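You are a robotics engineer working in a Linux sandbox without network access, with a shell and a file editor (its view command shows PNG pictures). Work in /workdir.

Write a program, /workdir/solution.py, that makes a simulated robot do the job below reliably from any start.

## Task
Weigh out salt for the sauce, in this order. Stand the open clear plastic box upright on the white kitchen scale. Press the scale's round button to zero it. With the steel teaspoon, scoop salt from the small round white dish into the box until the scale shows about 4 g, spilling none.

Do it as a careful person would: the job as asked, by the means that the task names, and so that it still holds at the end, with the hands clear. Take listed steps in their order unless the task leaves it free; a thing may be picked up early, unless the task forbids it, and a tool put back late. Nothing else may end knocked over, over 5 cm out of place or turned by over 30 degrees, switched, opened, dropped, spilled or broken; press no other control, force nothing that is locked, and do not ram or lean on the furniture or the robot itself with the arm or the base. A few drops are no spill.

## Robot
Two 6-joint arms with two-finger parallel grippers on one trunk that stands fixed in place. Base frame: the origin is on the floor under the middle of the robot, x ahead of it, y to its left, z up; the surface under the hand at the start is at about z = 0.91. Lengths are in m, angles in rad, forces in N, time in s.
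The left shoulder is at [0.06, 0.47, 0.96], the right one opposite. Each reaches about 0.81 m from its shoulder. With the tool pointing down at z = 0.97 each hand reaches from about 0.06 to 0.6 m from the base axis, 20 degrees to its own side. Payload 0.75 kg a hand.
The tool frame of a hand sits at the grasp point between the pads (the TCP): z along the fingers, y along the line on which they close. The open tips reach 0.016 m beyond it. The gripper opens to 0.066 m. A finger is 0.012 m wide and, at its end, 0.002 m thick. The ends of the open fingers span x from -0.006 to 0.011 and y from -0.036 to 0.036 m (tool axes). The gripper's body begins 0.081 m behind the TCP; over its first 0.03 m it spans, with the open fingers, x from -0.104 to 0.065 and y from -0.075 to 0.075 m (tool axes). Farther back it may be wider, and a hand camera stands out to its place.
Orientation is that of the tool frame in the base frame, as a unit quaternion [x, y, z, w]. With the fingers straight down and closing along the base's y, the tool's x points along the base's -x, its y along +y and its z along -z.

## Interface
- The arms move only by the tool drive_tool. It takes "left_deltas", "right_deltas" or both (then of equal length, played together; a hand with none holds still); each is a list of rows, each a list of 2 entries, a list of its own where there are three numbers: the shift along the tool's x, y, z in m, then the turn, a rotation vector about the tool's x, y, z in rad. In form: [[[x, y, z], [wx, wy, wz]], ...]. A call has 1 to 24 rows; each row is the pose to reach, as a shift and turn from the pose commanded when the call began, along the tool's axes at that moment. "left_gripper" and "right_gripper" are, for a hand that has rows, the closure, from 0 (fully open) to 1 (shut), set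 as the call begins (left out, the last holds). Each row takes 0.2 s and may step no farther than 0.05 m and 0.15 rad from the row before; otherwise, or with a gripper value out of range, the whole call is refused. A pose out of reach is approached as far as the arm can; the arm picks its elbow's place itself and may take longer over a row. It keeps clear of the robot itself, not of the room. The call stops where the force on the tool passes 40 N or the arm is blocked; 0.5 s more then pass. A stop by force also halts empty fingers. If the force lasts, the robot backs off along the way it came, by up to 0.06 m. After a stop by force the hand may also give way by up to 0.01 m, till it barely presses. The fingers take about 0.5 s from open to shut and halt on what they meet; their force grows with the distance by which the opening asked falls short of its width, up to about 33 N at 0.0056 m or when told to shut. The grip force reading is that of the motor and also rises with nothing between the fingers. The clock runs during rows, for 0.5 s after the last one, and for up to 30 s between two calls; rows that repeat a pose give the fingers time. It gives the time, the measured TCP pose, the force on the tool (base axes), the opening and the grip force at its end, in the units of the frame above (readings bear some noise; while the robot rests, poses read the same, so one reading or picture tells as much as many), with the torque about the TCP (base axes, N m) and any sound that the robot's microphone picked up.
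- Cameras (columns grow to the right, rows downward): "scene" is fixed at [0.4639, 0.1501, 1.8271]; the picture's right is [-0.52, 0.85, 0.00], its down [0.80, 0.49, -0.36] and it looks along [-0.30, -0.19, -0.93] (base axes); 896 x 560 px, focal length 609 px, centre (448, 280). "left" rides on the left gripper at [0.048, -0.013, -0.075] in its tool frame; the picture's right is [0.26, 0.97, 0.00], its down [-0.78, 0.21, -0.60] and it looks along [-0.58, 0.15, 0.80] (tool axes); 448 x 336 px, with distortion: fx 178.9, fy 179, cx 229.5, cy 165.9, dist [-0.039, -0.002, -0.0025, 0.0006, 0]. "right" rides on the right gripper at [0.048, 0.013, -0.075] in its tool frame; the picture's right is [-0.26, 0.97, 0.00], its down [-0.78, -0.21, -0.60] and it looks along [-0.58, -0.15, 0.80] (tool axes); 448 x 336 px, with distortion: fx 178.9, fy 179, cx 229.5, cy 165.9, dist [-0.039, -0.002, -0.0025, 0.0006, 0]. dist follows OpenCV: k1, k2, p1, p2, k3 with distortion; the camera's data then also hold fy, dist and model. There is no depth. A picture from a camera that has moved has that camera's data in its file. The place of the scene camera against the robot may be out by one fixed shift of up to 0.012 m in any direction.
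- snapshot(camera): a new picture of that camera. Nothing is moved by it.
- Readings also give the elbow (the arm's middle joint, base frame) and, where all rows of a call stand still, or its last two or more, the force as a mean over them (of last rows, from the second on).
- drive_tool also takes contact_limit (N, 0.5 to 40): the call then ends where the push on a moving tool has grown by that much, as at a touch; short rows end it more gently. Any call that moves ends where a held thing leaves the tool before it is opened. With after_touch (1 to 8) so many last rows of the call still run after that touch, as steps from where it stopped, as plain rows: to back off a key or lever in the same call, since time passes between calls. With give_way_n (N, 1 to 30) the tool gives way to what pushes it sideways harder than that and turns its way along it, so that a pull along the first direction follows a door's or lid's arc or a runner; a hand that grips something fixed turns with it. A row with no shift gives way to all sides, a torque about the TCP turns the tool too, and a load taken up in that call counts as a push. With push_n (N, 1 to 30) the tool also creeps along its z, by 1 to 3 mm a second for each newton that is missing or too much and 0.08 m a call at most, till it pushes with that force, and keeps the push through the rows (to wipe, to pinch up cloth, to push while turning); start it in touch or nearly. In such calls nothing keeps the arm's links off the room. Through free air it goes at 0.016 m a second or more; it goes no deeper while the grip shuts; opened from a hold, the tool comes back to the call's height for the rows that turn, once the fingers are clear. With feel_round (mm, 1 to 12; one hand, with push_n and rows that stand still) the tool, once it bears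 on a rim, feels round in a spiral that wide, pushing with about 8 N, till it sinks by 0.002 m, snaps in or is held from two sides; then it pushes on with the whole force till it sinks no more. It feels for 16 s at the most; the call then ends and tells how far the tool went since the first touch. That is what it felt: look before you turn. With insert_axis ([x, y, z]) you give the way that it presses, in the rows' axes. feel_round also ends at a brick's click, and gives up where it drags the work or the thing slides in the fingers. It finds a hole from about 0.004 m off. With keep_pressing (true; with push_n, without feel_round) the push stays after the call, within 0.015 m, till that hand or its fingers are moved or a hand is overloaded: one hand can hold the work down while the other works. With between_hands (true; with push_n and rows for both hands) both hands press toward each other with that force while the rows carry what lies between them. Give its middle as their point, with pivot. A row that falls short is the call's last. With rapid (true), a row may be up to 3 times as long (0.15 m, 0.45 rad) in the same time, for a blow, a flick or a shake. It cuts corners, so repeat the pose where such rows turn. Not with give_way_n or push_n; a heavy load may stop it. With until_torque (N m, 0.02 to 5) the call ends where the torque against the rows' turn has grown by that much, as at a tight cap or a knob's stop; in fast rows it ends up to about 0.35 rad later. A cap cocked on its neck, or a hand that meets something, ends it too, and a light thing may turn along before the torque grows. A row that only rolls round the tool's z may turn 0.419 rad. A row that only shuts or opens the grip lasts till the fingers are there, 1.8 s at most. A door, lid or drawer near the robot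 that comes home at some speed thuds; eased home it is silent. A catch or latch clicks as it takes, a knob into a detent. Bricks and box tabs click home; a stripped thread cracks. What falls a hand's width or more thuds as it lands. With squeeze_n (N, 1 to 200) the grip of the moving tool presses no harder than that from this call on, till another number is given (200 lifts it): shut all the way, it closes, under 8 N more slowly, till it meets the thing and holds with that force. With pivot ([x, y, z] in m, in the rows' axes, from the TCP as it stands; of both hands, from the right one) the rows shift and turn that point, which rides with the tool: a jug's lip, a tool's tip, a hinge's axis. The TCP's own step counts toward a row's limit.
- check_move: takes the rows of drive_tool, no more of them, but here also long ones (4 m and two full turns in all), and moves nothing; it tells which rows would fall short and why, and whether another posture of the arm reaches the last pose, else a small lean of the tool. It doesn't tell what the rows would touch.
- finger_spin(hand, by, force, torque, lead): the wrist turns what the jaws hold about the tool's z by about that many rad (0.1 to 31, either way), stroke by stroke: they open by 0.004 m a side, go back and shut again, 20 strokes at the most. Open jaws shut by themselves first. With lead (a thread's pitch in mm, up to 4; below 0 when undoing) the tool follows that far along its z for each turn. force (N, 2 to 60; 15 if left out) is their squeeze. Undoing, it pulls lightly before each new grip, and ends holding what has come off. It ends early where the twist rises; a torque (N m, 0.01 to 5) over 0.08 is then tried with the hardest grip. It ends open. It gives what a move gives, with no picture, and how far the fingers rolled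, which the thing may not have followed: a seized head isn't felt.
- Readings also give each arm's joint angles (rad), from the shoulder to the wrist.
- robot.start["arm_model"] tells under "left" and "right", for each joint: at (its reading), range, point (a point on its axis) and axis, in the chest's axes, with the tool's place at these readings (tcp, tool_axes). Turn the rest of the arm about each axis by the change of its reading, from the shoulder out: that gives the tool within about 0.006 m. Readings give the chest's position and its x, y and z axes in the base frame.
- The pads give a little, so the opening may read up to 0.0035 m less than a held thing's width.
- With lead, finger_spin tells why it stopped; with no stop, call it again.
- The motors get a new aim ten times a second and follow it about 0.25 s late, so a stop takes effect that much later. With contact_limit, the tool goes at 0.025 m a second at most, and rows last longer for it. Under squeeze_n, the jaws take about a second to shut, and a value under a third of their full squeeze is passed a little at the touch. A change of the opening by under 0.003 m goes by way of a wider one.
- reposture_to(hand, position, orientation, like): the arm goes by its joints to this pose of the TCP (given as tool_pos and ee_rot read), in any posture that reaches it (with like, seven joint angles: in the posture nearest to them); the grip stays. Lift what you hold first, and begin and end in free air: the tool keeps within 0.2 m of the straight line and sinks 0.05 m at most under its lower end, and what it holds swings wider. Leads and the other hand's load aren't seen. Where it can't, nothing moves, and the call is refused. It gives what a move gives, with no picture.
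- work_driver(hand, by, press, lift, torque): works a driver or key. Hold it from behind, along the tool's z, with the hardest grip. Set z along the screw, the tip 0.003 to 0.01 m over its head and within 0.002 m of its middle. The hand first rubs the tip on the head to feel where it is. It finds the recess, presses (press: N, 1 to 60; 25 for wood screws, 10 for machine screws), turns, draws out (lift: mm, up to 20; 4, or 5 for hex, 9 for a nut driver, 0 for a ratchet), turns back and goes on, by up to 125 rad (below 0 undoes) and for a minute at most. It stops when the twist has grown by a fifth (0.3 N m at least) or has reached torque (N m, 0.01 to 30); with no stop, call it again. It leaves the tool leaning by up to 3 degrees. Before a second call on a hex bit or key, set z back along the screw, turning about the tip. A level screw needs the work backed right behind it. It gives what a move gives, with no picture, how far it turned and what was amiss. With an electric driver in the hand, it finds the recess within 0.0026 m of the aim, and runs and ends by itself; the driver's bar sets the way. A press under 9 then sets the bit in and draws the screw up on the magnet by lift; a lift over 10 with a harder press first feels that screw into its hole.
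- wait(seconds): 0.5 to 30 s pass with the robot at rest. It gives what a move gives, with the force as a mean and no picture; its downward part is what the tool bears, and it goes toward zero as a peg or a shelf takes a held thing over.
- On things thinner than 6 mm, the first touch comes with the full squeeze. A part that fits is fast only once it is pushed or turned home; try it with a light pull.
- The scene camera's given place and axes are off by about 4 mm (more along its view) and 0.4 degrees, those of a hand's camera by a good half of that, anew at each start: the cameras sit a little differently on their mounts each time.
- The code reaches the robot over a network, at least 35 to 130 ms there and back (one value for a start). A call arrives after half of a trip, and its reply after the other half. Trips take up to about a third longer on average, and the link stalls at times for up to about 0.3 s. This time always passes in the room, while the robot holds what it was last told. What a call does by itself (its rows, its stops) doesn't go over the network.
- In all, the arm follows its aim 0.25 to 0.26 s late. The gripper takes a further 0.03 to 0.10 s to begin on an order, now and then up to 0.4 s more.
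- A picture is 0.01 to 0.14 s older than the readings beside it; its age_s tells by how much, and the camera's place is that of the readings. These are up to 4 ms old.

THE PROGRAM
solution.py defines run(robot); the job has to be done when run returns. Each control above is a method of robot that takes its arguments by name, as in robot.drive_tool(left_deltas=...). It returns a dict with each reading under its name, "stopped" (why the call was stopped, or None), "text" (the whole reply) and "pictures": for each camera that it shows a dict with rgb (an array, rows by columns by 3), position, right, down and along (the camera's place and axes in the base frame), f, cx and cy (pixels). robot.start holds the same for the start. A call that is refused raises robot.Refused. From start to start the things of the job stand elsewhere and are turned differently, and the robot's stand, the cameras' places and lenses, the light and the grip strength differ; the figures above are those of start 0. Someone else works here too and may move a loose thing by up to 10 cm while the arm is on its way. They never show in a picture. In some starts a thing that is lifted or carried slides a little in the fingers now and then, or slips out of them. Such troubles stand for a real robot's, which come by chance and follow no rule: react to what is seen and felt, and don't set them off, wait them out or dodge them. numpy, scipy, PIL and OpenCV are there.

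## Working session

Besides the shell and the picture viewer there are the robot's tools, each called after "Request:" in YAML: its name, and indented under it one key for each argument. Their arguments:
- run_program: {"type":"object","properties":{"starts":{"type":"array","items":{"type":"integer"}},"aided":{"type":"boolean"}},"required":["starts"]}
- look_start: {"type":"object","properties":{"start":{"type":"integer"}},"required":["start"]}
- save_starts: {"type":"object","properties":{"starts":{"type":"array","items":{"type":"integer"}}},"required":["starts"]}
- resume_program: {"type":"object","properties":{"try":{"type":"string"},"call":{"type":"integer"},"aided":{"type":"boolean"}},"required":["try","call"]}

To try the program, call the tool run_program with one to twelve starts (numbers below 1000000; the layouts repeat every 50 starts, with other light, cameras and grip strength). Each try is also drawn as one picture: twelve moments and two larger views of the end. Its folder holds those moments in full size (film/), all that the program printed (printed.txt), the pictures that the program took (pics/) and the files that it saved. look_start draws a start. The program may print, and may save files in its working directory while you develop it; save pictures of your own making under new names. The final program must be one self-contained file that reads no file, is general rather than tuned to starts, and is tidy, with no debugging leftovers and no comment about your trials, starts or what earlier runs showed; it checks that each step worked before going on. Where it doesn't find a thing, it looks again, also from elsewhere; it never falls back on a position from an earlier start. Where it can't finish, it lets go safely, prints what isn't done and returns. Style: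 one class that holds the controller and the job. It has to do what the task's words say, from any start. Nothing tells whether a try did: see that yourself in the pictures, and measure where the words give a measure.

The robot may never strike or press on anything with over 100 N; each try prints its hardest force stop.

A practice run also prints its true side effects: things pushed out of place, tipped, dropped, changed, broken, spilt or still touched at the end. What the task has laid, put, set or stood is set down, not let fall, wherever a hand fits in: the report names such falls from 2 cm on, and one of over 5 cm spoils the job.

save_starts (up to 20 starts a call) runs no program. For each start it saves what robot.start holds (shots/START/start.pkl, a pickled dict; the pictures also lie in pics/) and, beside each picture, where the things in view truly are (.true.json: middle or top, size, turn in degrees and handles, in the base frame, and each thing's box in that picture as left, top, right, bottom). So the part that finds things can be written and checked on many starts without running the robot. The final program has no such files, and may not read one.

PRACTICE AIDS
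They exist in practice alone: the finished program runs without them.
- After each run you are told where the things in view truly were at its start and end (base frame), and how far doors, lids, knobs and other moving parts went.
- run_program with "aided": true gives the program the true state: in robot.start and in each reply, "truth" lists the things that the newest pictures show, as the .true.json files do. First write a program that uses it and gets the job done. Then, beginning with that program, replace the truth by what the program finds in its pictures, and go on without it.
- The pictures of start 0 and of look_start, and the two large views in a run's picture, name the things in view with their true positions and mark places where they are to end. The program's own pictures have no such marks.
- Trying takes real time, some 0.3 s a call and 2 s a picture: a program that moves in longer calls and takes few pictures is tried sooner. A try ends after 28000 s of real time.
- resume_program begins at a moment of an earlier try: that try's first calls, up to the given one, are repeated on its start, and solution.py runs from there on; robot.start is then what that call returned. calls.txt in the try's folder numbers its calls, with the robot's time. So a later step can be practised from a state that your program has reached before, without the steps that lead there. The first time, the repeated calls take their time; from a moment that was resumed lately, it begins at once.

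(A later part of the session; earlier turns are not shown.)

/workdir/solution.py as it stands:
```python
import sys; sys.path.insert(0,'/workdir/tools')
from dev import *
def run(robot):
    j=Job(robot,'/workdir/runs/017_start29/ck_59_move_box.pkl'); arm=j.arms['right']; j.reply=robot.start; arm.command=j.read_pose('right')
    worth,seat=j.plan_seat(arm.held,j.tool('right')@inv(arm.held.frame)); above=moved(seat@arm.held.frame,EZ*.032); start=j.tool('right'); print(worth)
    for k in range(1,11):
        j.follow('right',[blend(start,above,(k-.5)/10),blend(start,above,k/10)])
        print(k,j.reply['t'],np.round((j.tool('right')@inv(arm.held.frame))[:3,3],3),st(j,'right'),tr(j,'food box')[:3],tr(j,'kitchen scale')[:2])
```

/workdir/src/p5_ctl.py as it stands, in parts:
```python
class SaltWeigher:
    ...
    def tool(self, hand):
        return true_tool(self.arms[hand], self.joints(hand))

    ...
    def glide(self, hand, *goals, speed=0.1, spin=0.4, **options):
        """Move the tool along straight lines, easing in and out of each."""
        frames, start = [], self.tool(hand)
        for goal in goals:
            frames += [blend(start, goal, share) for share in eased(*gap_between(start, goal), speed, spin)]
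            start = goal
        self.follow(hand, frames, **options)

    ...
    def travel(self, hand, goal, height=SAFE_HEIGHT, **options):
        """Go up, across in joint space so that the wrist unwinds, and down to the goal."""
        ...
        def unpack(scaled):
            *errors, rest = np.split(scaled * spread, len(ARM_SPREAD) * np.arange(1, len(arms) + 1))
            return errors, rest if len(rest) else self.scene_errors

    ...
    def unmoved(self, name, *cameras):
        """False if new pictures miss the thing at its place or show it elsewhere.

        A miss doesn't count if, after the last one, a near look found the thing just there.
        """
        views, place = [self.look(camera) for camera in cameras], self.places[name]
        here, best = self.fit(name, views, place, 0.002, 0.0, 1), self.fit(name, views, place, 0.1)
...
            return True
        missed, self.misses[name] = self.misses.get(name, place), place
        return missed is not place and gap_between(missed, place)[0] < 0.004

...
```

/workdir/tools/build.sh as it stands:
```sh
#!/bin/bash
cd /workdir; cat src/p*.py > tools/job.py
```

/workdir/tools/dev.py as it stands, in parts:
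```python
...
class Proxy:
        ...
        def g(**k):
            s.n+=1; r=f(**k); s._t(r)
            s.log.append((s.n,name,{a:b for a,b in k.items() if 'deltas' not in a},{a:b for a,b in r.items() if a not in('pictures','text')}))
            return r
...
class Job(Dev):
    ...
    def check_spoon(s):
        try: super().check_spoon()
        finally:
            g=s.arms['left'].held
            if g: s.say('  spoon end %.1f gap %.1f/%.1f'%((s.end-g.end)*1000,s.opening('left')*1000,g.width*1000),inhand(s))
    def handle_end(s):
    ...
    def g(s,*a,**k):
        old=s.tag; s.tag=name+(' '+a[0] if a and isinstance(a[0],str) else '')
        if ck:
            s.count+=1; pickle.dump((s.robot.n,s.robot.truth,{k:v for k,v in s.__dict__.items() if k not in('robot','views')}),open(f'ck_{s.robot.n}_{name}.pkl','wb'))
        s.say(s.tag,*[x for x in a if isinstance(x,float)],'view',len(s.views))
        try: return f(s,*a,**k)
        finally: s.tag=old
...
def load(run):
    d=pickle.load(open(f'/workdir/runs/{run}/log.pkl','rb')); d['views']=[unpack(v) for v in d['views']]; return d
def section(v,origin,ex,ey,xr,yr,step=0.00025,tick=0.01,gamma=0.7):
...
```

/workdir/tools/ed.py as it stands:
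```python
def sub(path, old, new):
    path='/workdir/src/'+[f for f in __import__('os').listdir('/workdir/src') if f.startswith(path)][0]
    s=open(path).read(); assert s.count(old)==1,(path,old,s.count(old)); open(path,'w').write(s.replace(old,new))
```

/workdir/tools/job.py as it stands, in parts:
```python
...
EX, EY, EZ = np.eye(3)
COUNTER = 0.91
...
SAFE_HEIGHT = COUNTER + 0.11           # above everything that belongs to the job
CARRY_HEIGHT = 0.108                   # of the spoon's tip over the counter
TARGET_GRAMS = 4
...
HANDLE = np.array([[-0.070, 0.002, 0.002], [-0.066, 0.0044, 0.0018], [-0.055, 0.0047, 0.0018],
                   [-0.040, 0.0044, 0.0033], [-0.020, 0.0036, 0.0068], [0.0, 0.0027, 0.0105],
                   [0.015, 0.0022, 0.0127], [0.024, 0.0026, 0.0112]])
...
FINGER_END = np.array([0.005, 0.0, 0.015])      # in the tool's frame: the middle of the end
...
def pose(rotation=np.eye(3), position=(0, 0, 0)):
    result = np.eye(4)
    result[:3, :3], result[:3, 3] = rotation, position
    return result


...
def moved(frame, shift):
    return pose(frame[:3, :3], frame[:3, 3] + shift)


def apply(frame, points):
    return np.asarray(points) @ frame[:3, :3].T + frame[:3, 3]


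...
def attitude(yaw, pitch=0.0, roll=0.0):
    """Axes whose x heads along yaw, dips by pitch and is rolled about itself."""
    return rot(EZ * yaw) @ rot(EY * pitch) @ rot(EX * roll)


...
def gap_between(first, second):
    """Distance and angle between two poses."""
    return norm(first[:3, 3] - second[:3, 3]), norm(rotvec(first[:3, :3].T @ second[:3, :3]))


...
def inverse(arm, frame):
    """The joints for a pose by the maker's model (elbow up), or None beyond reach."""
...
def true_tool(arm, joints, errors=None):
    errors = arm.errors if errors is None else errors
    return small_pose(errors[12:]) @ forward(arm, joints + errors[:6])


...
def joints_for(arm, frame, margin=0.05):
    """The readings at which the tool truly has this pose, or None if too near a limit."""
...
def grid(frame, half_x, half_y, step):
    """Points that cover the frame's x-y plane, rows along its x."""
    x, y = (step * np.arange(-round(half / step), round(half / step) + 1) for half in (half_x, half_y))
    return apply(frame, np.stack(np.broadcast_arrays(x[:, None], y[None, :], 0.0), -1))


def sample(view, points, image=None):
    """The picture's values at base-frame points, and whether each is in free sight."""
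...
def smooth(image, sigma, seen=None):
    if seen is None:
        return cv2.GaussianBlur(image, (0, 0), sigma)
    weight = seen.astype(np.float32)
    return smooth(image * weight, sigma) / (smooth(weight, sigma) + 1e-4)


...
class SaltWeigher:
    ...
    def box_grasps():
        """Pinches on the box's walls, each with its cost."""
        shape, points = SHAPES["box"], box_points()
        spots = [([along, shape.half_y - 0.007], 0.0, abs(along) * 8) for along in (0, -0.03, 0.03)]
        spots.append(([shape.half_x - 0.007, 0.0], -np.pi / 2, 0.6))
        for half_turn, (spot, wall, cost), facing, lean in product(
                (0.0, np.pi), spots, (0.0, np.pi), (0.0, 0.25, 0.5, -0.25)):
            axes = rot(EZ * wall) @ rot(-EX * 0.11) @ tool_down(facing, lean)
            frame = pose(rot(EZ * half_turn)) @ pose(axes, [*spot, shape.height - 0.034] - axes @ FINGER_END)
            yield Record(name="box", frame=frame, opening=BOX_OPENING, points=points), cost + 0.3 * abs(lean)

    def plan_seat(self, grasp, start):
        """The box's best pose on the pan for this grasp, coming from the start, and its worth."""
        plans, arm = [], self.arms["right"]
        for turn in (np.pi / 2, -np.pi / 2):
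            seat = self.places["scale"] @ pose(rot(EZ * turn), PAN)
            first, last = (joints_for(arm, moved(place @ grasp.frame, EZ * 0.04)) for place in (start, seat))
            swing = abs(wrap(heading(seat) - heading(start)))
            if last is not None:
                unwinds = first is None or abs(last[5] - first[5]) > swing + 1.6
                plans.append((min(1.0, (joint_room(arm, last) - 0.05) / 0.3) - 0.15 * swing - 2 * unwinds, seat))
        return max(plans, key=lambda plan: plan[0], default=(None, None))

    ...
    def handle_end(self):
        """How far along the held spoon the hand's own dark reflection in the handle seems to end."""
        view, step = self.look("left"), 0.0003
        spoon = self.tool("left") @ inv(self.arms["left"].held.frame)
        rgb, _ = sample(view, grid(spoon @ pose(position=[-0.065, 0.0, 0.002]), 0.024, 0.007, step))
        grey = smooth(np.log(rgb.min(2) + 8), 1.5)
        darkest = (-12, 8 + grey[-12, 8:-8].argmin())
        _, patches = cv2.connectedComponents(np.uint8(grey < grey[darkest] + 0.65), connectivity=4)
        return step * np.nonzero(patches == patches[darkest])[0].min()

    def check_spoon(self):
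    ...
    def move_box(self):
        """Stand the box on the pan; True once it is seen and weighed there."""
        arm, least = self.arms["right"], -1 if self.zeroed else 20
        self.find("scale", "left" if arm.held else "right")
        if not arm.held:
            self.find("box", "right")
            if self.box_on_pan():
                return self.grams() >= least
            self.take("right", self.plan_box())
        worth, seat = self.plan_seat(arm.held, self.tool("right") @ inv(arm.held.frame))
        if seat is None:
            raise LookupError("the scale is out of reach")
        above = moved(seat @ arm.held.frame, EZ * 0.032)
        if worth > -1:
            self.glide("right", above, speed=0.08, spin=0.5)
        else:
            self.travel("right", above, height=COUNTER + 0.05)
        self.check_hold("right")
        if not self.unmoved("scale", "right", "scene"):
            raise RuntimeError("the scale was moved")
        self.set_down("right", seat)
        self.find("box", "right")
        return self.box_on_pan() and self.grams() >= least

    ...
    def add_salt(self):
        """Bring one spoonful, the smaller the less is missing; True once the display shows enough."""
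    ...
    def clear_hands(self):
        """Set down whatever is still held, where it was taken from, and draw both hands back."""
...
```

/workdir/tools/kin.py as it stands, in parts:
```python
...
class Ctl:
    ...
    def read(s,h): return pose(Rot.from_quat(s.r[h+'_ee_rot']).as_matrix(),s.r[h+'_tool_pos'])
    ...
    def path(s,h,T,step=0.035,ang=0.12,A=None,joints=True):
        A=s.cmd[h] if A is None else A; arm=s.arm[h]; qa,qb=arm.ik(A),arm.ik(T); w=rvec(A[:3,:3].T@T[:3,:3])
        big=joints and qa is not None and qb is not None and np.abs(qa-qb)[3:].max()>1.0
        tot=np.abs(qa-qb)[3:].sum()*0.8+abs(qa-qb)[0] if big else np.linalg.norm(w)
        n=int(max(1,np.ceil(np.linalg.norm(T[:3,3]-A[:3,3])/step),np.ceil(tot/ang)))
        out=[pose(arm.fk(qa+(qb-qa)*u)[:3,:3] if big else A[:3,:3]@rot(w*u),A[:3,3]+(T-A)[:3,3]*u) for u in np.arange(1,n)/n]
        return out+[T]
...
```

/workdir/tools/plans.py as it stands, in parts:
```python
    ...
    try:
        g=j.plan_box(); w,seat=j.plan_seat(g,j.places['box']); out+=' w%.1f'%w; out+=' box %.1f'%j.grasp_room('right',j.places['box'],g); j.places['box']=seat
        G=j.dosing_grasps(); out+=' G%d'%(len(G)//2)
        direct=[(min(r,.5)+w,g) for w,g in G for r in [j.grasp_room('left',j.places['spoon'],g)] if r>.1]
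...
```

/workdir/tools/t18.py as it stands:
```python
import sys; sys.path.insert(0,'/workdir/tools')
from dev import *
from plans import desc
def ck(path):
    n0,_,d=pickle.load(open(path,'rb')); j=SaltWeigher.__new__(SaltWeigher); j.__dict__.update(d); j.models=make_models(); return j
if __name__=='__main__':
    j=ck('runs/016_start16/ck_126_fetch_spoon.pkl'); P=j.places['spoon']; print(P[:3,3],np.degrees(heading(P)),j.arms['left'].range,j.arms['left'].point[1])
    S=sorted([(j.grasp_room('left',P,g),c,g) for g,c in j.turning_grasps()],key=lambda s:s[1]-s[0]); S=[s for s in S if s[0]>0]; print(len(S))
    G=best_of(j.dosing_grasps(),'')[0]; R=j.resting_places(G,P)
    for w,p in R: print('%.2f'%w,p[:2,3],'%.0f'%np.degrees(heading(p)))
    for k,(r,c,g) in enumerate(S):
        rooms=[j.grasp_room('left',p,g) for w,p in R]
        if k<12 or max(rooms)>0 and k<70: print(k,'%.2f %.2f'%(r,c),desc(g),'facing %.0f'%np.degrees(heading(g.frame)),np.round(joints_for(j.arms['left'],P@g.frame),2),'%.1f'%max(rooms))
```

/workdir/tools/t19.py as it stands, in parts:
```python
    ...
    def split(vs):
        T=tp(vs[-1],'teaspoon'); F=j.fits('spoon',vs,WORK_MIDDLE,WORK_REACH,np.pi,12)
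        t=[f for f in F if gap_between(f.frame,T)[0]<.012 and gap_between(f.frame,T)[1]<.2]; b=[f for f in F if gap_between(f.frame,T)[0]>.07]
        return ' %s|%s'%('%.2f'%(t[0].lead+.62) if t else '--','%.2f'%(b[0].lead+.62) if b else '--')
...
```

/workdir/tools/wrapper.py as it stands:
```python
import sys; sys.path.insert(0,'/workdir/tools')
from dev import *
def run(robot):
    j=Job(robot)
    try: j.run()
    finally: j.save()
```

```bash
cd /workdir && cp tools/wrapper.py solution.py && cat > tools/t20.py <<'EOF'
"how the box hangs over the pan"
import sys,glob,os; sys.path.insert(0,'/workdir/tools')
from dev import *
for run in sorted(glob.glob('/workdir/runs/01[2-9]*')+glob.glob('/workdir/runs/02*')):
    if not os.path.exists(run+'/log.pkl'): continue
    d=pickle.load(open(run+'/log.pkl','rb')); arm=d['arms']['right']; ref=None; out=''
    for n,name,k,r in d['log']:
        if 't' not in r: continue
        t=[x for x in r.get('truth') or [] if x['name']=='food box']; gap=r['right_finger_gap']
        if not .0008<gap<.012 or r['right_grasp_force']<10:
            if ref is not None: out+=' | %s along %.0f lean %.0f worst dz %.0f tilt %d gaps %.1f-%.1f'%(n,abs(loc[0])*1000,lean,worst*1000,tilt,min(G)*1000,max(G)*1000)
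            ref=None; continue
        if not t: continue
        T=true_tool(arm,inverse(arm,pose(Rotation.from_quat(r['right_ee_rot']).as_matrix(),r['right_tool_pos']))); c=np.array(t[0]['centre'])
        if ref is None:
            B=pose(attitude(np.radians(t[0]['yaw'])),c); ref=inv(T)@B; worst=0; tilt=0; G=[]; loc=apply(inv(B)@T,FINGER_END); lean=np.degrees(np.arccos(-T[2,2]))
        worst=min(worst,c[2]-(T@ref)[2,3]); tilt=max(tilt,t[0]['tilt']); G.append(gap)
    print(run[14:],out,flush=True); del d
EOF
timeout 550 python3 tools/t20.py
```

```text
012_start0  | 59 along 0 lean 16 worst dz -2 tilt 2 gaps 2.5-2.7
012_start1  | 61 along 2 lean 6 worst dz -0 tilt 2 gaps 2.5-2.9
012_start3  | 65 along 2 lean 30 worst dz -1 tilt 2 gaps 2.5-3.0
012_start6  | 59 along 6 lean 7 worst dz -1 tilt 2 gaps 2.7-3.0
013_start0  | 62 along 3 lean 16 worst dz -1 tilt 2 gaps 2.6-2.7
013_start1  | 61 along 2 lean 7 worst dz -1 tilt 2 gaps 2.6-2.9
013_start3  | 67 along 2 lean 29 worst dz 0 tilt 2 gaps 2.4-2.6
013_start6  | 61 along 1 lean 6 worst dz -2 tilt 2 gaps 2.7-3.1
014_start3 
015_start1  | 62 along 4 lean 6 worst dz -1 tilt 3 gaps 2.4-2.8 | 271 along 1 lean 7 worst dz -2 tilt 3 gaps 2.7-2.9
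015_start17  | 64 along 0 lean 6 worst dz -2 tilt 2 gaps 2.4-2.5
015_start18  | 66 along 6 lean 29 worst dz -1 tilt 2 gaps 2.6-2.7
015_start25  | 65 along 3 lean 6 worst dz -1 tilt 2 gaps 2.5-2.8
015_start30  | 61 along 3 lean 7 worst dz -1 tilt 2 gaps 2.5-2.7
015_start8  | 67 along 5 lean 16 worst dz -1 tilt 4 gaps 2.3-2.4
016_start10  | 61 along 4 lean 7 worst dz -5 tilt 3 gaps 2.7-3.0
016_start16  | 66 along 1 lean 16 worst dz -0 tilt 4 gaps 2.6-2.7
016_start19  | 62 along 2 lean 6 worst dz -2 tilt 2 gaps 2.5-3.0
016_start26  | 65 along 6 lean 29 worst dz -2 tilt 2 gaps 2.4-2.8
016_start28  | 64 along 1 lean 6 worst dz -2 tilt 2 gaps 2.6-2.9
016_start3  | 63 along 4 lean 30 worst dz -0 tilt 3 gaps 2.8-2.9
016_start8  | 66 along 6 lean 16 worst dz -1 tilt 3 gaps 2.4-2.4
017_start12  | 85 along 5 lean 15 worst dz -0 tilt 2 gaps 2.2-2.6
017_start16  | 65 along 1 lean 29 worst dz -2 tilt 2 gaps 2.8-3.0
017_start20  | 62 along 0 lean 29 worst dz -1 tilt 2 gaps 2.4-2.4
017_start23  | 66 along 2 lean 16 worst dz -3 tilt 3 gaps 2.9-3.4
017_start25  | 85 along 3 lean 16 worst dz -1 tilt 2 gaps 2.6-2.8
017_start29  | 82 along 31 lean 29 worst dz -21 tilt 41 gaps 3.4-4.9
017_start31  | 75 along 5 lean 16 worst dz -1 tilt 3 gaps 2.6-2.6
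017_start56  | 61 along 2 lean 16 worst dz -1 tilt 3 gaps 2.7-2.9
```

```bash
cd /workdir && awk '$1>=183 && $1<=200' runs/017_start23/notes.txt | grep -E "fit box|grams" | cut -c1-130;  awk '$1>=264 && $1<=284' runs/017_start23/notes.txt | grep -E "fit box|grams" | cut -c1-130; awk '$1>=120 && $1<=150' runs/017_start20/notes.txt | grep "spoon end" | cut -c1-130; python3 - <<'EOF'
import sys; sys.path.insert(0,'tools')
from t18 import *
d=pickle.load(open('runs/017_start20/log.pkl','rb')); j=ck(sorted(__import__('glob').glob('runs/017_start20/ck_13*add_salt.pkl'))[0]); g=j.arms['left'].held
V=[unpack(v) for v in d['views'] if 108<v.n<=140 and v.camera=='left' and v.gaps['left']<.008]
ims=[]
for v in V:
    S=v.tools['left']@inv(g.frame); ims.append(np.vstack([cv2.resize((255*(v.rgb/255)**.7).astype(np.uint8),(320,240)),section(v,apply(S,[-.065,0,.002]),S[:3,0],S[:3,1],(-.032,.032),(-.016,.016),.0002,.01)[:,:320]]))
cv2.imwrite('tmp/a.png',np.hstack(ims)[...,::-1]); print([v.n for v in V])
EOF
```

```text
 184   379s     fit box 0.002 score 0.48 seen 0.57 [ 0.4122 -0.0294  0.928 ] 89 ([0.418, -0.028, 0.958], 89.0, 0)
 184   379s     fit box 0.1 score 0.92 seen 0.60 [ 0.417  -0.0274  0.928 ] 89 ([0.418, -0.028, 0.958], 89.0, 0)
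 268   530s     fit box 0.002 score 0.65 seen 0.62 [ 0.4152 -0.0254  0.928 ] 85 ([0.418, -0.028, 0.958], 89.0, 0)
 268   530s     fit box 0.1 score 0.87 seen 0.60 [ 0.4168 -0.0255  0.928 ] 89 ([0.418, -0.028, 0.958], 89.0, 0)
 122   255s   spoon end 1.2 gap 6.4/6.4 true c [-5. -1. -2.] tilt 16/16
 127   257s   spoon end 0.9 gap 6.4/6.4 true c [-4. -2. -3.] tilt 28/28
 133   269s   spoon end -21.9 gap 6.4/6.4 true c [-4. -1. -5.] tilt 6/20
[114, 122, 124, 127, 133, 136]
```

View /workdir/tmp/a.png

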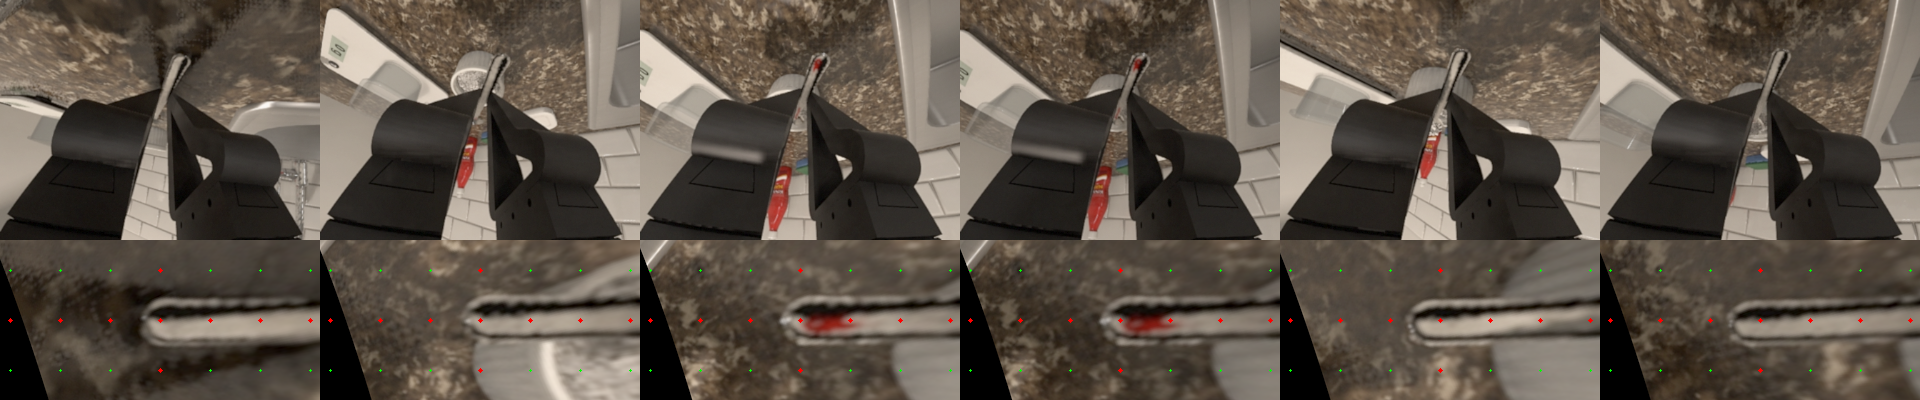

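```bash
cd /workdir && cat > tools/t21.py <<'EOF'
"collect the strips in which the handle's end is measured"
import sys,glob,os,re; sys.path.insert(0,'/workdir/tools')
from dev import *
out=[]
for run in sorted(glob.glob('/workdir/runs/01[5-9]*')+glob.glob('/workdir/runs/02*')):
    if not os.path.exists(run+'/log.pkl'): continue
    d=pickle.load(open(run+'/log.pkl','rb'))
    cks=sorted((int(os.path.basename(f).split('_')[1]),f) for f in glob.glob(run+'/ck_*'))
    for v in d['views']:
        if v.camera!='left' or not .004<v.gaps['left']<.008 or not v.tag.startswith(('take','scoop','pour')): continue
        later=[f for n,f in cks if n>=v.n]; 
        if not later: continue
        g=pickle.load(open(later[0],'rb'))[2]['arms']['left'].held
        if not g: continue
        S=v.tools['left']@inv(g.frame); u=unpack(v)
        out.append((run[14:],v.n,v.tag,sample(u,grid(S@pose(position=[-.065,0,.002]),.024,.009,.0003))[0].astype(np.uint8)))
    del d
pickle.dump(out,open('/workdir/tmp/strips.pkl','wb')); print(len(out))
EOF
timeout 550 python3 tools/t21.py; cat > tools/t22.py <<'EOF'
import sys; sys.path.insert(0,'/workdir/tools')
from dev import *
D=pickle.load(open('/workdir/tmp/strips.pkl','rb'))
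def patch(rgb,t):
    grey=smooth(np.log(rgb[:,7:-7].min(2).astype(np.float32)+8),1.5); dk=(-12,8+grey[-12,8:-8].argmin())
    _,p=cv2.connectedComponents(np.uint8(grey<grey[dk]+t),connectivity=4); r,c=np.nonzero(p==p[dk]); return r.min()*.3,np.ptp(c)*.3
bad=[]
for run,n,tag,rgb in D:
    R=[patch(rgb,t) for t in (.35,.45,.55,.65,.75,.85)]; e=[r[0] for r in R]
    if np.ptp(e[2:5])>1.6 or R[3][1]>10: bad.append(rgb); print(run,n,tag,' '.join('%.1f/%.1f'%r for r in R))
ims=[cv2.resize((255*(b/255)**.6).astype(np.uint8),None,fx=1.5,fy=1.5) for b in bad[:40]]; ims+=[ims[0]*0]*(-len(ims)%20)
cv2.imwrite('/workdir/tmp/a.png',np.vstack([np.hstack(ims[i:i+20]) for i in range(0,len(ims),20)])[...,::-1])
EOF
python3 tools/t22.py | head -50
```

```text
302
015_start1 219 scoop 30.9/3.6 30.9/3.6 30.6/3.6 30.3/4.2 27.6/4.2 27.3/4.2
015_start25 125 scoop 31.2/4.2 30.6/4.5 30.3/4.8 30.0/4.8 27.9/5.4 27.6/5.7
015_start25 128 scoop 31.8/4.2 31.2/4.8 30.9/4.8 30.6/5.1 28.5/5.4 28.2/5.7
015_start25 174 take left 23.1/4.5 22.8/4.5 22.5/4.8 0.0/12.6 0.0/12.9 0.0/13.2
016_start10 116 take left 23.7/2.4 23.4/3.0 23.4/3.0 23.4/3.3 0.0/13.8 0.0/13.8
016_start10 227 take left 38.7/3.0 38.1/3.0 28.8/3.0 21.6/3.3 0.0/13.8 0.0/13.8
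016_start28 177 take left 20.7/4.2 20.7/4.2 20.4/4.8 20.4/4.8 0.0/12.6 0.0/12.9
016_start3 191 scoop 30.0/3.3 28.5/3.6 27.6/3.6 25.5/3.9 25.5/4.2 25.2/4.5
016_start3 196 scoop 24.0/3.0 23.1/3.0 21.9/3.3 20.4/3.3 19.8/3.9 19.2/3.9
017_start20 114 take left 22.2/2.4 22.2/2.4 21.9/2.7 21.9/3.0 0.0/13.8 0.0/13.8
017_start20 133 scoop 18.9/3.3 18.6/3.3 18.6/3.9 0.0/13.8 0.0/13.8 0.0/13.8
```

View /workdir/tmp/a.png

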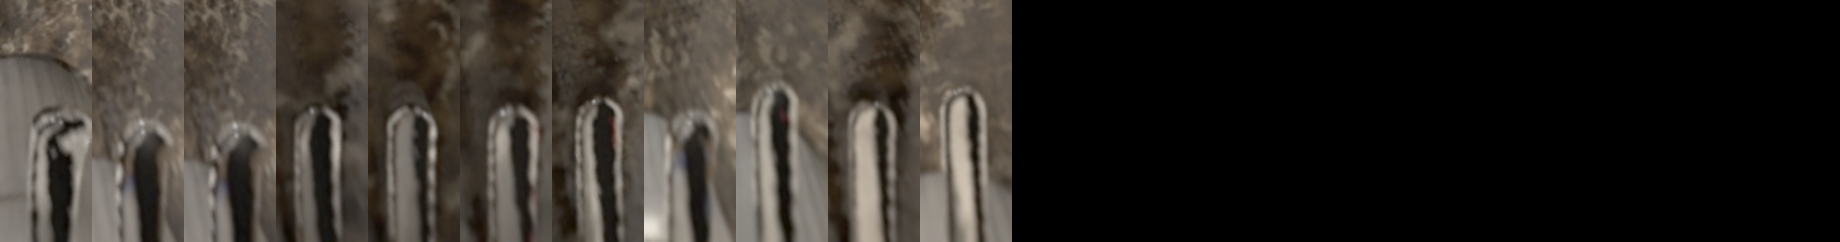

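```bash
cd /workdir && grep -E "fit box 0.016" runs/017_start23/notes.txt | cut -c1-130; python3 - <<'EOF'
import sys; sys.path.insert(0,'tools')
from ed import sub
sub('p7','''        _, patches = cv2.connectedComponents(np.uint8(grey < grey[darkest] + 0.65), connectivity=4)
        return step * np.nonzero(patches == patches[darkest])[0].min()
''','''        for level in grey[darkest] + np.arange(0.68, 0.2, -0.03):
            _, patches = cv2.connectedComponents(np.uint8(grey < level), connectivity=4)
            rows, columns = np.nonzero(patches == patches[darkest])
            if step * np.ptp(columns) < 2 * HANDLE[:, 1].max():
                break
        return step * rows.min()
''')
sub('p5','''        elsewhere = gap_between(best.frame, place)[0] > 0.006 and best.lead > 0 and best.score > here.score + 0.05
        if not elsewhere and (here.seen < 0.25 or here.score > self.models[name].least - 0.08):
            return True
''','''        if best.lead > 0 and best.score > here.score + 0.05:
            if gap_between(best.frame, place)[0] < (0.009 if name == "box" else 0.006):
                return True
        elif here.seen < 0.25 or here.score > self.models[name].least - 0.08:
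            return True
''')
sub('p6','abs(along) * 8) for along in (0, -0.03, 0.03)]','abs(along) * 60) for along in (0, -0.025, 0.025)]')
sub('p6','-np.pi / 2, 0.6))','-np.pi / 2, 1.2))')
sub('p7','''        worth, seat = self.plan_seat(arm.held, self.tool("right") @ inv(arm.held.frame))
        if seat is None:
            raise LookupError("the scale is out of reach")
        above = moved(seat @ arm.held.frame, EZ * 0.032)
        if worth > -1:
            self.glide("right", above, speed=0.08, spin=0.5)
        else:
            self.travel("right", above, height=COUNTER + 0.05)
''','''        box = self.tool("right") @ inv(arm.held.frame)
        worth, seat = self.plan_seat(arm.held, box)
        if seat is None:
            self.clear_hands()
            raise RuntimeError("this grasp doesn't reach the scale")
        start, above = (moved(place, EZ * (COUNTER + BOX_LIFT - place[2, 3])) @ arm.held.frame for place in (box, seat))
        if worth > -1:
            self.glide("right", start, above, speed=0.08, spin=0.5)
        else:
            self.travel("right", above, height=COUNTER + BOX_LIFT)
''')
sub('p6','''            first, last = (joints_for(arm, moved(place @ grasp.frame, EZ * 0.04)) for place in (start, seat))
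''','''            first, last = (joints_for(arm, moved(place @ grasp.frame, EZ * (COUNTER + BOX_LIFT - place[2, 3])))
                           for place in (start, seat))
''')
sub('p0','CARRY_HEIGHT = 0.108 ','BOX_LIFT = 0.068                       # of the carried box over the counter\nCARRY_HEIGHT = 0.108 ')
s=open('tools/plans.py').read()
s=s.replace("out+=' w%.1f'%w;","out+=' w%.1f al%.0f ln%.0f'%(w,apply(g.frame,FINGER_END)[0]*1000,np.degrees(np.arccos(-g.frame[2,2])));").replace("        G=j.dosing","        if len(sys.argv)>2: print(out,end=' |'); continue\n        G=j.dosing")
open('tools/plans.py','w').write(s)
EOF
tools/build.sh; for s in 1 2 3; do timeout 550 python3 tools/plans.py $s box; echo; done
```

```text
  43   132s     fit box 0.016 score 0.86 seen 1.00 [ 0.4649 -0.2844  0.91  ] 5 ([0.468, -0.281, 0.94], 4.0, 0)
  72   180s     fit box 0.016 score 0.79 seen 1.00 [ 0.4116 -0.03    0.928 ] 88 ([0.418, -0.028, 0.958], 89.0, 0)
 201   425s     fit box 0.016 score 0.78 seen 1.00 [ 0.4115 -0.0304  0.928 ] 88 ([0.418, -0.028, 0.958], 89.0, 0)
 285   575s     fit box 0.016 score 0.77 seen 1.00 [ 0.4125 -0.0301  0.928 ] 87 ([0.418, -0.028, 0.958], 89.0, 0)
 0 w0.9 al0 ln16 box 1.0 | 1 w0.8 al-0 ln16 box 1.0 | 2 w0.9 al-0 ln16 box 1.0 | 3 w0.6 al0 ln29 box 0.6 | 4 w0.8 al-0 ln16 box 1.0 | 5 w0.9 al-0 ln16 box 1.0 | 6 w0.8 al-0 ln16 box 1.0 | 7 w0.7 al-0 ln29 box 0.8 | 8 w0.8 al-0 ln29 box 1.0 | 9 w0.8 al-0 ln16 box 1.0 |10 w0.8 al-0 ln16 box 1.0 |11 w0.9 al0 ln16 box 1.0 |12 w1.0 al0 ln16 box 1.0 |13 w0.9 al0 ln6 box 1.0 |14 w0.9 al0 ln16 box 1.0 |15 w0.9 al-0 ln6 box 1.0 |16 w0.8 al0 ln29 box 1.0 |17 w1.0 al0 ln16 box 1.0 |18 w0.5 al-0 ln29 box 1.0 |19 w0.9 al0 ln16 box 1.0 |20 w0.8 al-0 ln29 box 1.0 |21 w0.7 al-0 ln29 box 1.0 |22 w0.9 al0 ln29 box 1.0 |23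 w0.8 al0 ln16 box 1.0 |24 w0.9 al0 ln6 box 1.0 |25 w0.8 al0 ln16 box 1.0 |26 w0.5 al-0 ln29 box 1.0 |27 w0.8 al-0 ln16 box 1.0 |28 w0.8 al0 ln6 box 1.0 |29 w0.6 al0 ln29 box 1.0 |30 w1.0 al-0 ln16 box 1.0 |31 w0.9 al0 ln16 box 1.0 |32 w0.9 al0 ln16 box 1.0 |33 w0.9 al-0 ln16 box 1.0 |34 w0.8 al-0 ln16 box 1.0 |
 0 w0.9 al0 ln16 box 1.0 | 1 w0.8 al-0 ln16 box 1.0 | 2 w0.9 al-0 ln16 box 1.0 | 3 w0.6 al0 ln29 box 0.6 | 4 w0.8 al-0 ln16 box 1.0 | 5 w0.9 al-0 ln16 box 1.0 | 6 w0.8 al-0 ln16 box 1.0 | 7 w0.7 al-0 ln29 box 0.8 | 8 w0.8 al-0 ln29 box 1.0 | 9 w0.8 al-0 ln16 box 1.0 |10 w0.8 al-0 ln16 box 1.0 |11 w0.9 al0 ln16 box 1.0 |12 w1.0 al0 ln16 box 1.0 |13 w0.9 al0 ln6 box 1.0 |14 w0.9 al0 ln16 box 1.0 |15 w0.9 al-0 ln6 box 1.0 |16 w0.8 al0 ln29 box 1.0 |17 w1.0 al0 ln16 box 1.0 |18 w0.5 al-0 ln29 box 0.9 |19 w0.9 al0 ln16 box 1.0 |20 w0.8 al-0 ln29 box 1.0 |21 w0.7 al-0 ln29 box 1.0 |22 w0.9 al0 ln29 box 1.0 |23 w0.8 al0 ln16 box 1.0 |24 w0.9 al0 ln6 box 1.0 |25 w0.8 al0 ln16 box 1.0 |26 w0.6 al-0 ln29 box 1.0 |27 w0.8 al-0 ln16 box 1.0 |28 w0.8 al0 ln6 box 1.0 |29 w0.6 al0 ln29 box 1.0 |30 w1.0 al-0 ln16 box 1.0 |31 w0.9 al0 ln16 box 1.0 |32 w0.9 al0 ln16 box 1.0 |33 w0.9 al-0 ln16 box 1.0 |34 w0.8 al-0 ln16 box 1.0 |
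 0 w0.9 al0 ln16 box 1.0 | 1 w0.8 al-0 ln16 box 1.0 | 2 w0.9 al-0 ln16 box 1.0 | 3 w0.6 al0 ln29 box 0.6 | 4 w0.8 al-0 ln16 box 1.0 | 5 w0.9 al-0 ln16 box 1.0 | 6 w0.8 al-0 ln16 box 1.0 | 7 w0.7 al-0 ln29 box 0.8 | 8 w0.8 al-0 ln29 box 1.0 | 9 w0.8 al-0 ln16 box 1.0 |10 w0.8 al-0 ln16 box 1.0 |11 w0.9 al0 ln16 box 1.0 |12 w1.0 al0 ln16 box 1.0 |13 w0.9 al0 ln6 box 1.0 |14 w0.9 al0 ln16 box 1.0 |15 w0.9 al-0 ln6 box 1.0 |16 w0.8 al0 ln29 box 1.0 |17 w1.0 al0 ln16 box 1.0 |18 w0.5 al-0 ln29 box 0.9 |19 w0.9 al0 ln16 box 1.0 |20 w0.8 al-0 ln29 box 1.0 |21 w0.7 al-0 ln29 box 1.0 |22 w0.9 al0 ln29 box 1.0 |23 w0.8 al0 ln16 box 1.0 |24 w0.9 al0 ln6 box 1.0 |25 w0.8 al0 ln16 box 1.0 |26 w0.6 al-0 ln29 box 1.0 |27 w0.8 al-0 ln16 box 1.0 |28 w0.8 al0 ln6 box 1.0 |29 w0.6 al0 ln29 box 1.0 |30 w1.0 al-0 ln16 box 1.0 |31 w0.9 al0 ln16 box 1.0 |32 w0.9 al0 ln16 box 1.0 |33 w0.9 al-0 ln16 box 1.0 |34 w0.8 al-0 ln16 box 1.0 |
```

```bash
cd /workdir && timeout 300 python3 tools/dry.py 29 2>&1 | tail -3; cp tools/job.py solution.py
```

```text
The scale shows 4 g.
```

Request:
run_program:
  starts: [29,2,7,13]

```text
start 29: the program ran to its end; ended at 561 s after 293 calls; force stops 0; side effects: none; picture: runs/019_start29/film.png
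truly, at the start (base frame, m): food box middle [0.406, -0.276, 0.94], turned 133.0 degrees; kitchen scale pan top [0.518, -0.03, 0.928], turned -90.0 degrees; kitchen scale tare button middle [0.414, -0.085, 0.929], slid to -0.0 (shut 0.0, open 0.002); teaspoon middle [0.528, 0.252, 0.917], turned -174.0 degrees; salt dish middle [0.42, 0.156, 0.933], turned -35.0 degrees; kitchen scale middle [0.5, -0.03, 0.919], turned -90.0 degrees
truly, at the end (base frame, m): food box middle [0.518, -0.031, 0.958], turned 91.0 degrees; kitchen scale pan top [0.518, -0.03, 0.928], turned -90.0 degrees; kitchen scale tare button middle [0.414, -0.085, 0.929], slid to -0.0 (shut 0.0, open 0.002); teaspoon middle [0.532, 0.253, 0.917], turned -174.0 degrees; salt dish middle [0.42, 0.156, 0.933], turned -35.0 degrees
truly, parts that move: kitchen scale tare button slides from 0 (shut) to 2 (open) mm: -0 at the start, -0 to 0.8 on the way, -0 at the end; top sink unit drawer slides from 0 (shut) to 475 (open) mm: 0 at the start, 0 to 0 on the way, 0 at the end; second sink unit drawer slides from 0 (shut) to 475 (open) mm: 0 at the start, 0 to 0 on the way, 0 at the end; tap lever turns from 0 (shut) to 40 (open) degrees: 0 at the start, 0 to 0 on the way, 0 at the end
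The scale shows 4 g.

start 2: the program ran to its end; ended at 534 s after 291 calls; force stops 0; side effects: none; picture: runs/019_start2/film.png
truly, at the start (base frame, m): food box middle [0.452, -0.254, 0.94], turned -134.0 degrees; kitchen scale pan top [0.418, -0.03, 0.928], turned -90.0 degrees; kitchen scale tare button middle [0.314, -0.085, 0.929], slid to -0.0 (shut 0.0, open 0.002); teaspoon middle [0.379, 0.26, 0.917], turned -148.0 degrees; salt dish middle [0.394, 0.129, 0.933], turned 70.0 degrees; kitchen scale middle [0.4, -0.03, 0.919], turned -90.0 degrees; top sink unit drawer middle [0.475, -0.08, 0.788], slid to 0.0 (shut 0.0, open 0.475)
truly, at the end (base frame, m): food box middle [0.418, -0.03, 0.958], turned -91.0 degrees; kitchen scale pan top [0.418, -0.03, 0.928], turned -90.0 degrees; kitchen scale tare button middle [0.314, -0.085, 0.929], slid to -0.0 (shut 0.0, open 0.002); teaspoon middle [0.399, 0.26, 0.917], turned -157.0 degrees; salt dish middle [0.394, 0.129, 0.933], turned 70.0 degrees
truly, parts that move: kitchen scale tare button slides from 0 (shut) to 2 (open) mm: -0 at the start, -0 to 0.8 on the way, -0 at the end; top sink unit drawer slides from 0 (shut) to 475 (open) mm: 0 at the start, 0 to 0 on the way, 0 at the end; tap lever turns from 0 (shut) to 40 (open) degrees: 0 at the start, 0 to 0 on the way, 0 at the end; tap spout turns from 0 (shut) to 60 (open) degrees: 0 at the start, 0 to 0 on the way, 0 at the end
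Trying again: the box was moved
Trying again: the spoon isn't between the fingers
The scale shows 4 g.

start 7: the program ran to its end; ended at 677 s after 357 calls; force stops 0; side effects: none; picture: runs/019_start7/film.png
truly, at the start (base frame, m): food box middle [0.501, -0.15, 0.94], turned 172.0 degrees; kitchen scale pan top [0.418, 0.02, 0.928], turned -90.0 degrees; kitchen scale tare button middle [0.314, -0.035, 0.929], slid to -0.0 (shut 0.0, open 0.002); teaspoon middle [0.32, 0.275, 0.917], turned 172.0 degrees; salt dish middle [0.266, 0.173, 0.933], turned -174.0 degrees; kitchen scale middle [0.4, 0.02, 0.919], turned -90.0 degrees; top sink unit drawer middle [0.475, -0.03, 0.788], slid to 0.0 (shut 0.0, open 0.475); lid middle [0.7, 0.2, 0.919], turned -90.0 degrees
truly, at the end (base frame, m): food box middle [0.418, 0.019, 0.958], turned -89.0 degrees; kitchen scale pan top [0.418, 0.02, 0.928], turned -90.0 degrees; kitchen scale tare button middle [0.314, -0.035, 0.929], slid to -0.0 (shut 0.0, open 0.002); teaspoon middle [0.322, 0.273, 0.917], turned 172.0 degrees; salt dish middle [0.266, 0.173, 0.933], turned -174.0 degrees
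truly, parts that move: kitchen scale tare button slides from 0 (shut) to 2 (open) mm: -0 at the start, -0 to -0 on the way, -0 at the end; top sink unit drawer slides from 0 (shut) to 475 (open) mm: 0 at the start, 0 to 0 on the way, 0 at the end; tap lever turns from 0 (shut) to 40 (open) degrees: 0 at the start, 0 to 0 on the way, 0 at the end; second sink unit drawer slides from 0 (shut) to 475 (open) mm: 0 at the start, 0 to 0 on the way, 0 at the end
Trying again: the spoon has shifted in the fingers
Trying again: the left arm was stopped: stopped in row 8 (left hand): the held thing left the tool; the commanded pose is now the measured one
The scale shows 4 g.

start 13: the program ran to its end; ended at 509 s after 286 calls; force stops 0; side effects: none; picture: runs/019_start13/film.png
truly, at the start (base frame, m): food box middle [0.329, -0.303, 0.94], turned 133.0 degrees; kitchen scale pan top [0.418, -0.08, 0.928], turned -90.0 degrees; kitchen scale tare button middle [0.314, -0.135, 0.929], slid to -0.0 (shut 0.0, open 0.002); teaspoon middle [0.281, 0.103, 0.917], turned -115.0 degrees; salt dish middle [0.472, 0.09, 0.933], turned 11.0 degrees; kitchen scale middle [0.4, -0.08, 0.919], turned -90.0 degrees; tap spout middle [0.7, 0.525, 1.182], turned to 0.0 degrees (shut 0.0, open 60.0); dish brush middle [0.648, -0.18, 0.93], turned -85.0 degrees; top sink unit drawer middle [0.475, -0.13, 0.788], slid to 0.0 (shut 0.0, open 0.475); tap lever middle [0.778, 0.465, 0.982], turned to 0.0 degrees (shut 0.0, open 40.0)
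truly, at the end (base frame, m): food box middle [0.415, -0.08, 0.958], turned 89.0 degrees; kitchen scale pan top [0.418, -0.08, 0.928], turned -90.0 degrees; kitchen scale tare button middle [0.314, -0.135, 0.929], slid to -0.0 (shut 0.0, open 0.002); teaspoon middle [0.281, 0.103, 0.917], turned -115.0 degrees; salt dish middle [0.472, 0.09, 0.933], turned 11.0 degrees; tap spout middle [0.7, 0.525, 1.182], turned to 0.0 degrees (shut 0.0, open 60.0)
truly, parts that move: kitchen scale tare button slides from 0 (shut) to 2 (open) mm: -0 at the start, -0 to 2 on the way, -0 at the end; tap spout turns from 0 (shut) to 60 (open) degrees: 0 at the start, 0 to 0 on the way, 0 at the end; top sink unit drawer slides from 0 (shut) to 475 (open) mm: 0 at the start, 0 to 0 on the way, 0 at the end; tap lever turns from 0 (shut) to 40 (open) degrees: 0 at the start, 0 to 0 on the way, 0 at the end; second sink unit drawer slides from 0 (shut) to 475 (open) mm: 0 at the start, 0 to 0 on the way, 0 at the end
The scale shows 4 g.
```

```bash
cd /workdir; cp tools/job.py tmp/job_019.py; sed -n 68,92p runs/019_start7/calls.txt | tr '\n' ';'; ls runs/019_start7/pics | grep png | sed -n 28,42p | tr '\n' ' '; python3 - <<'EOF'
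import cv2,glob,numpy as np
f=sorted(glob.glob('/workdir/runs/019_start7/pics/*_right.png'))
k=[x for x in f if 70<=int(x.split('/')[-1][:3])<=92]+f[-1:]
print([x[-13:] for x in k])
ims=[cv2.imread(x) for x in k][-8:]; ims+=[ims[0]*0]*(-len(ims)%4)
cv2.imwrite('/workdir/tmp/a.png',np.vstack([np.hstack(ims[i:i+4]) for i in range(0,len(ims),4)]))
EOF
```

```text
68 164.6 s snapshot;69 168.2 s drive_tool;70 168.4 s snapshot;71 169.1 s snapshot;72 174.9 s drive_tool;73 175.1 s snapshot;74 175.7 s snapshot;75 178.7 s drive_tool;76 179.9 s drive_tool;77 181.2 s drive_tool;78 182.4 s drive_tool;79 182.6 s snapshot;80 183.3 s snapshot;81 185.6 s drive_tool;82 186.8 s drive_tool;83 188.1 s drive_tool;84 189.3 s drive_tool;85 190.8 s drive_tool;86 192.6 s drive_tool;87 194.3 s wait;88 197.7 s drive_tool;89 197.9 s snapshot;90 198.5 s snapshot;91 199.0 s snapshot;92 199.6 s snapshot;090_right.png 091_scene.png 093_right.png 094_scene.png 099_right.png 100_scene.png 110_right.png 111_scene.png 112_right.png 113_right.png 118_left.png 120_left.png 121_scene.png 123_left.png 125_left.png ['077_right.png', '087_right.png', '090_right.png', '386_right.png']
```

View /workdir/tmp/a.png

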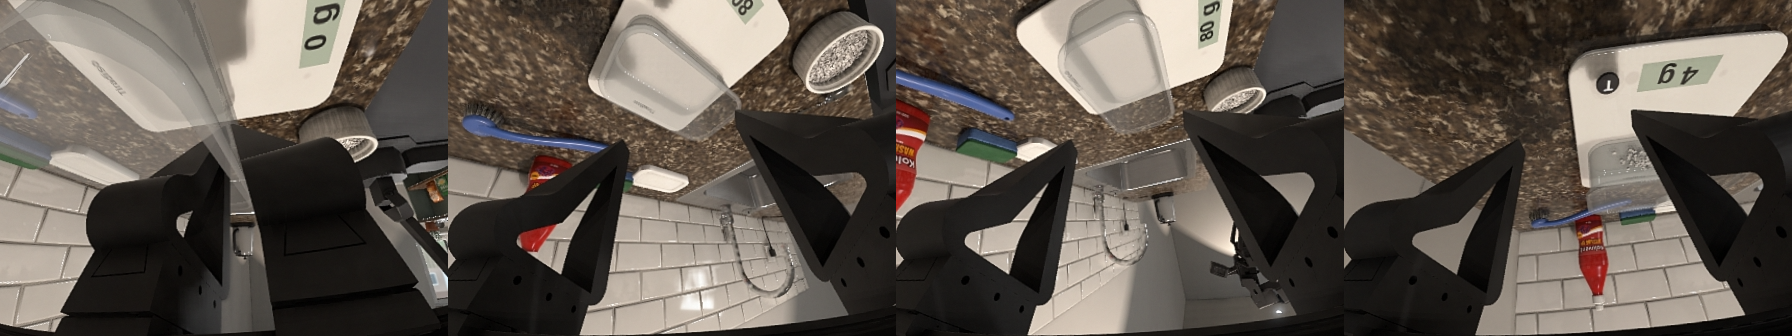

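View /workdir/runs/019_start7/film.png

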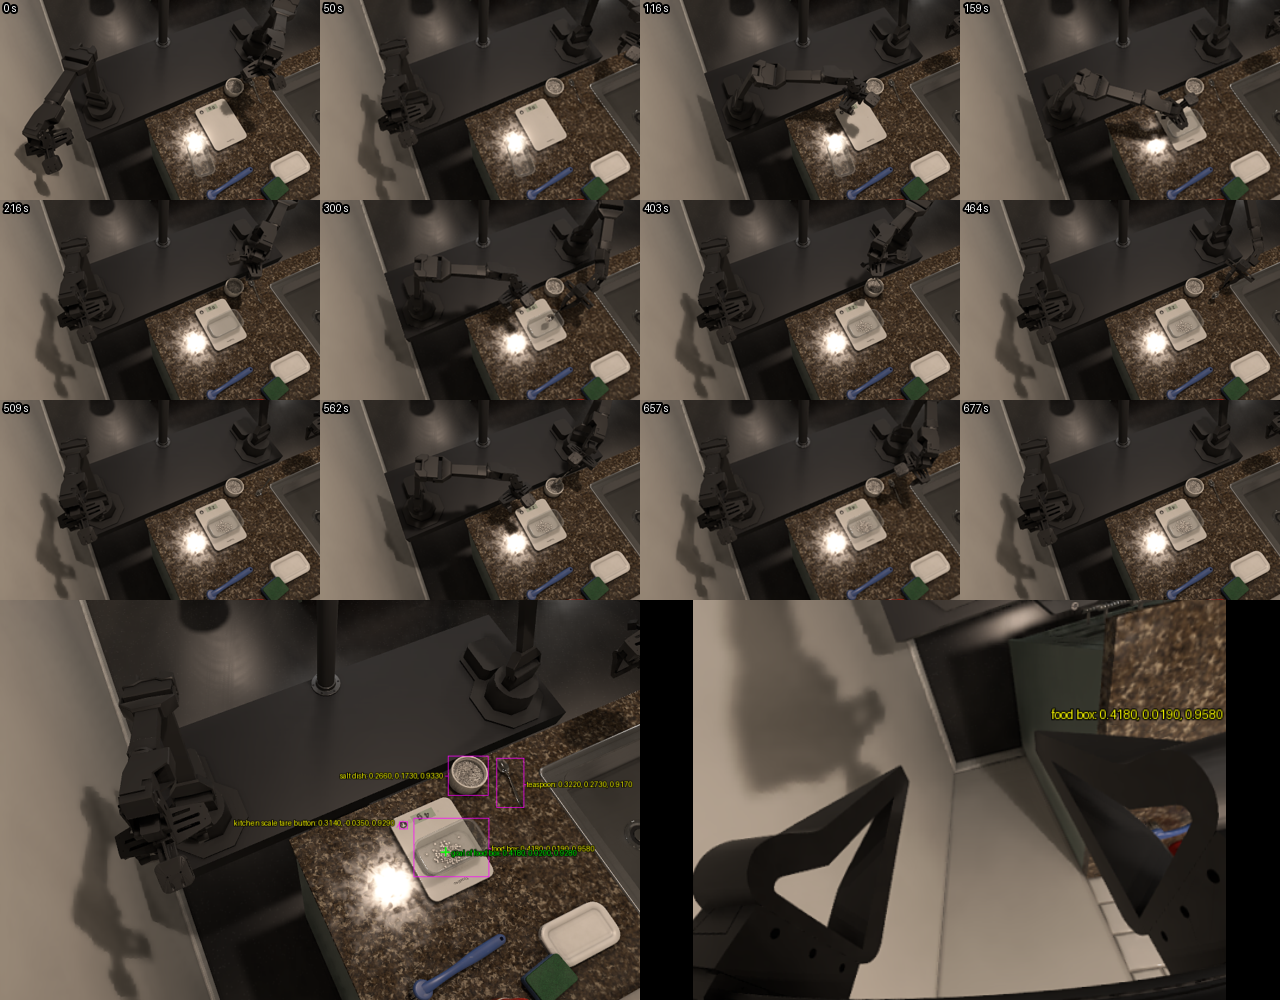

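```bash
cd /workdir && cp tools/wrapper.py solution.py && rm -f runs/00[3-9]*/log.pkl runs/010*/log.pkl
```

```text
(no output)
```

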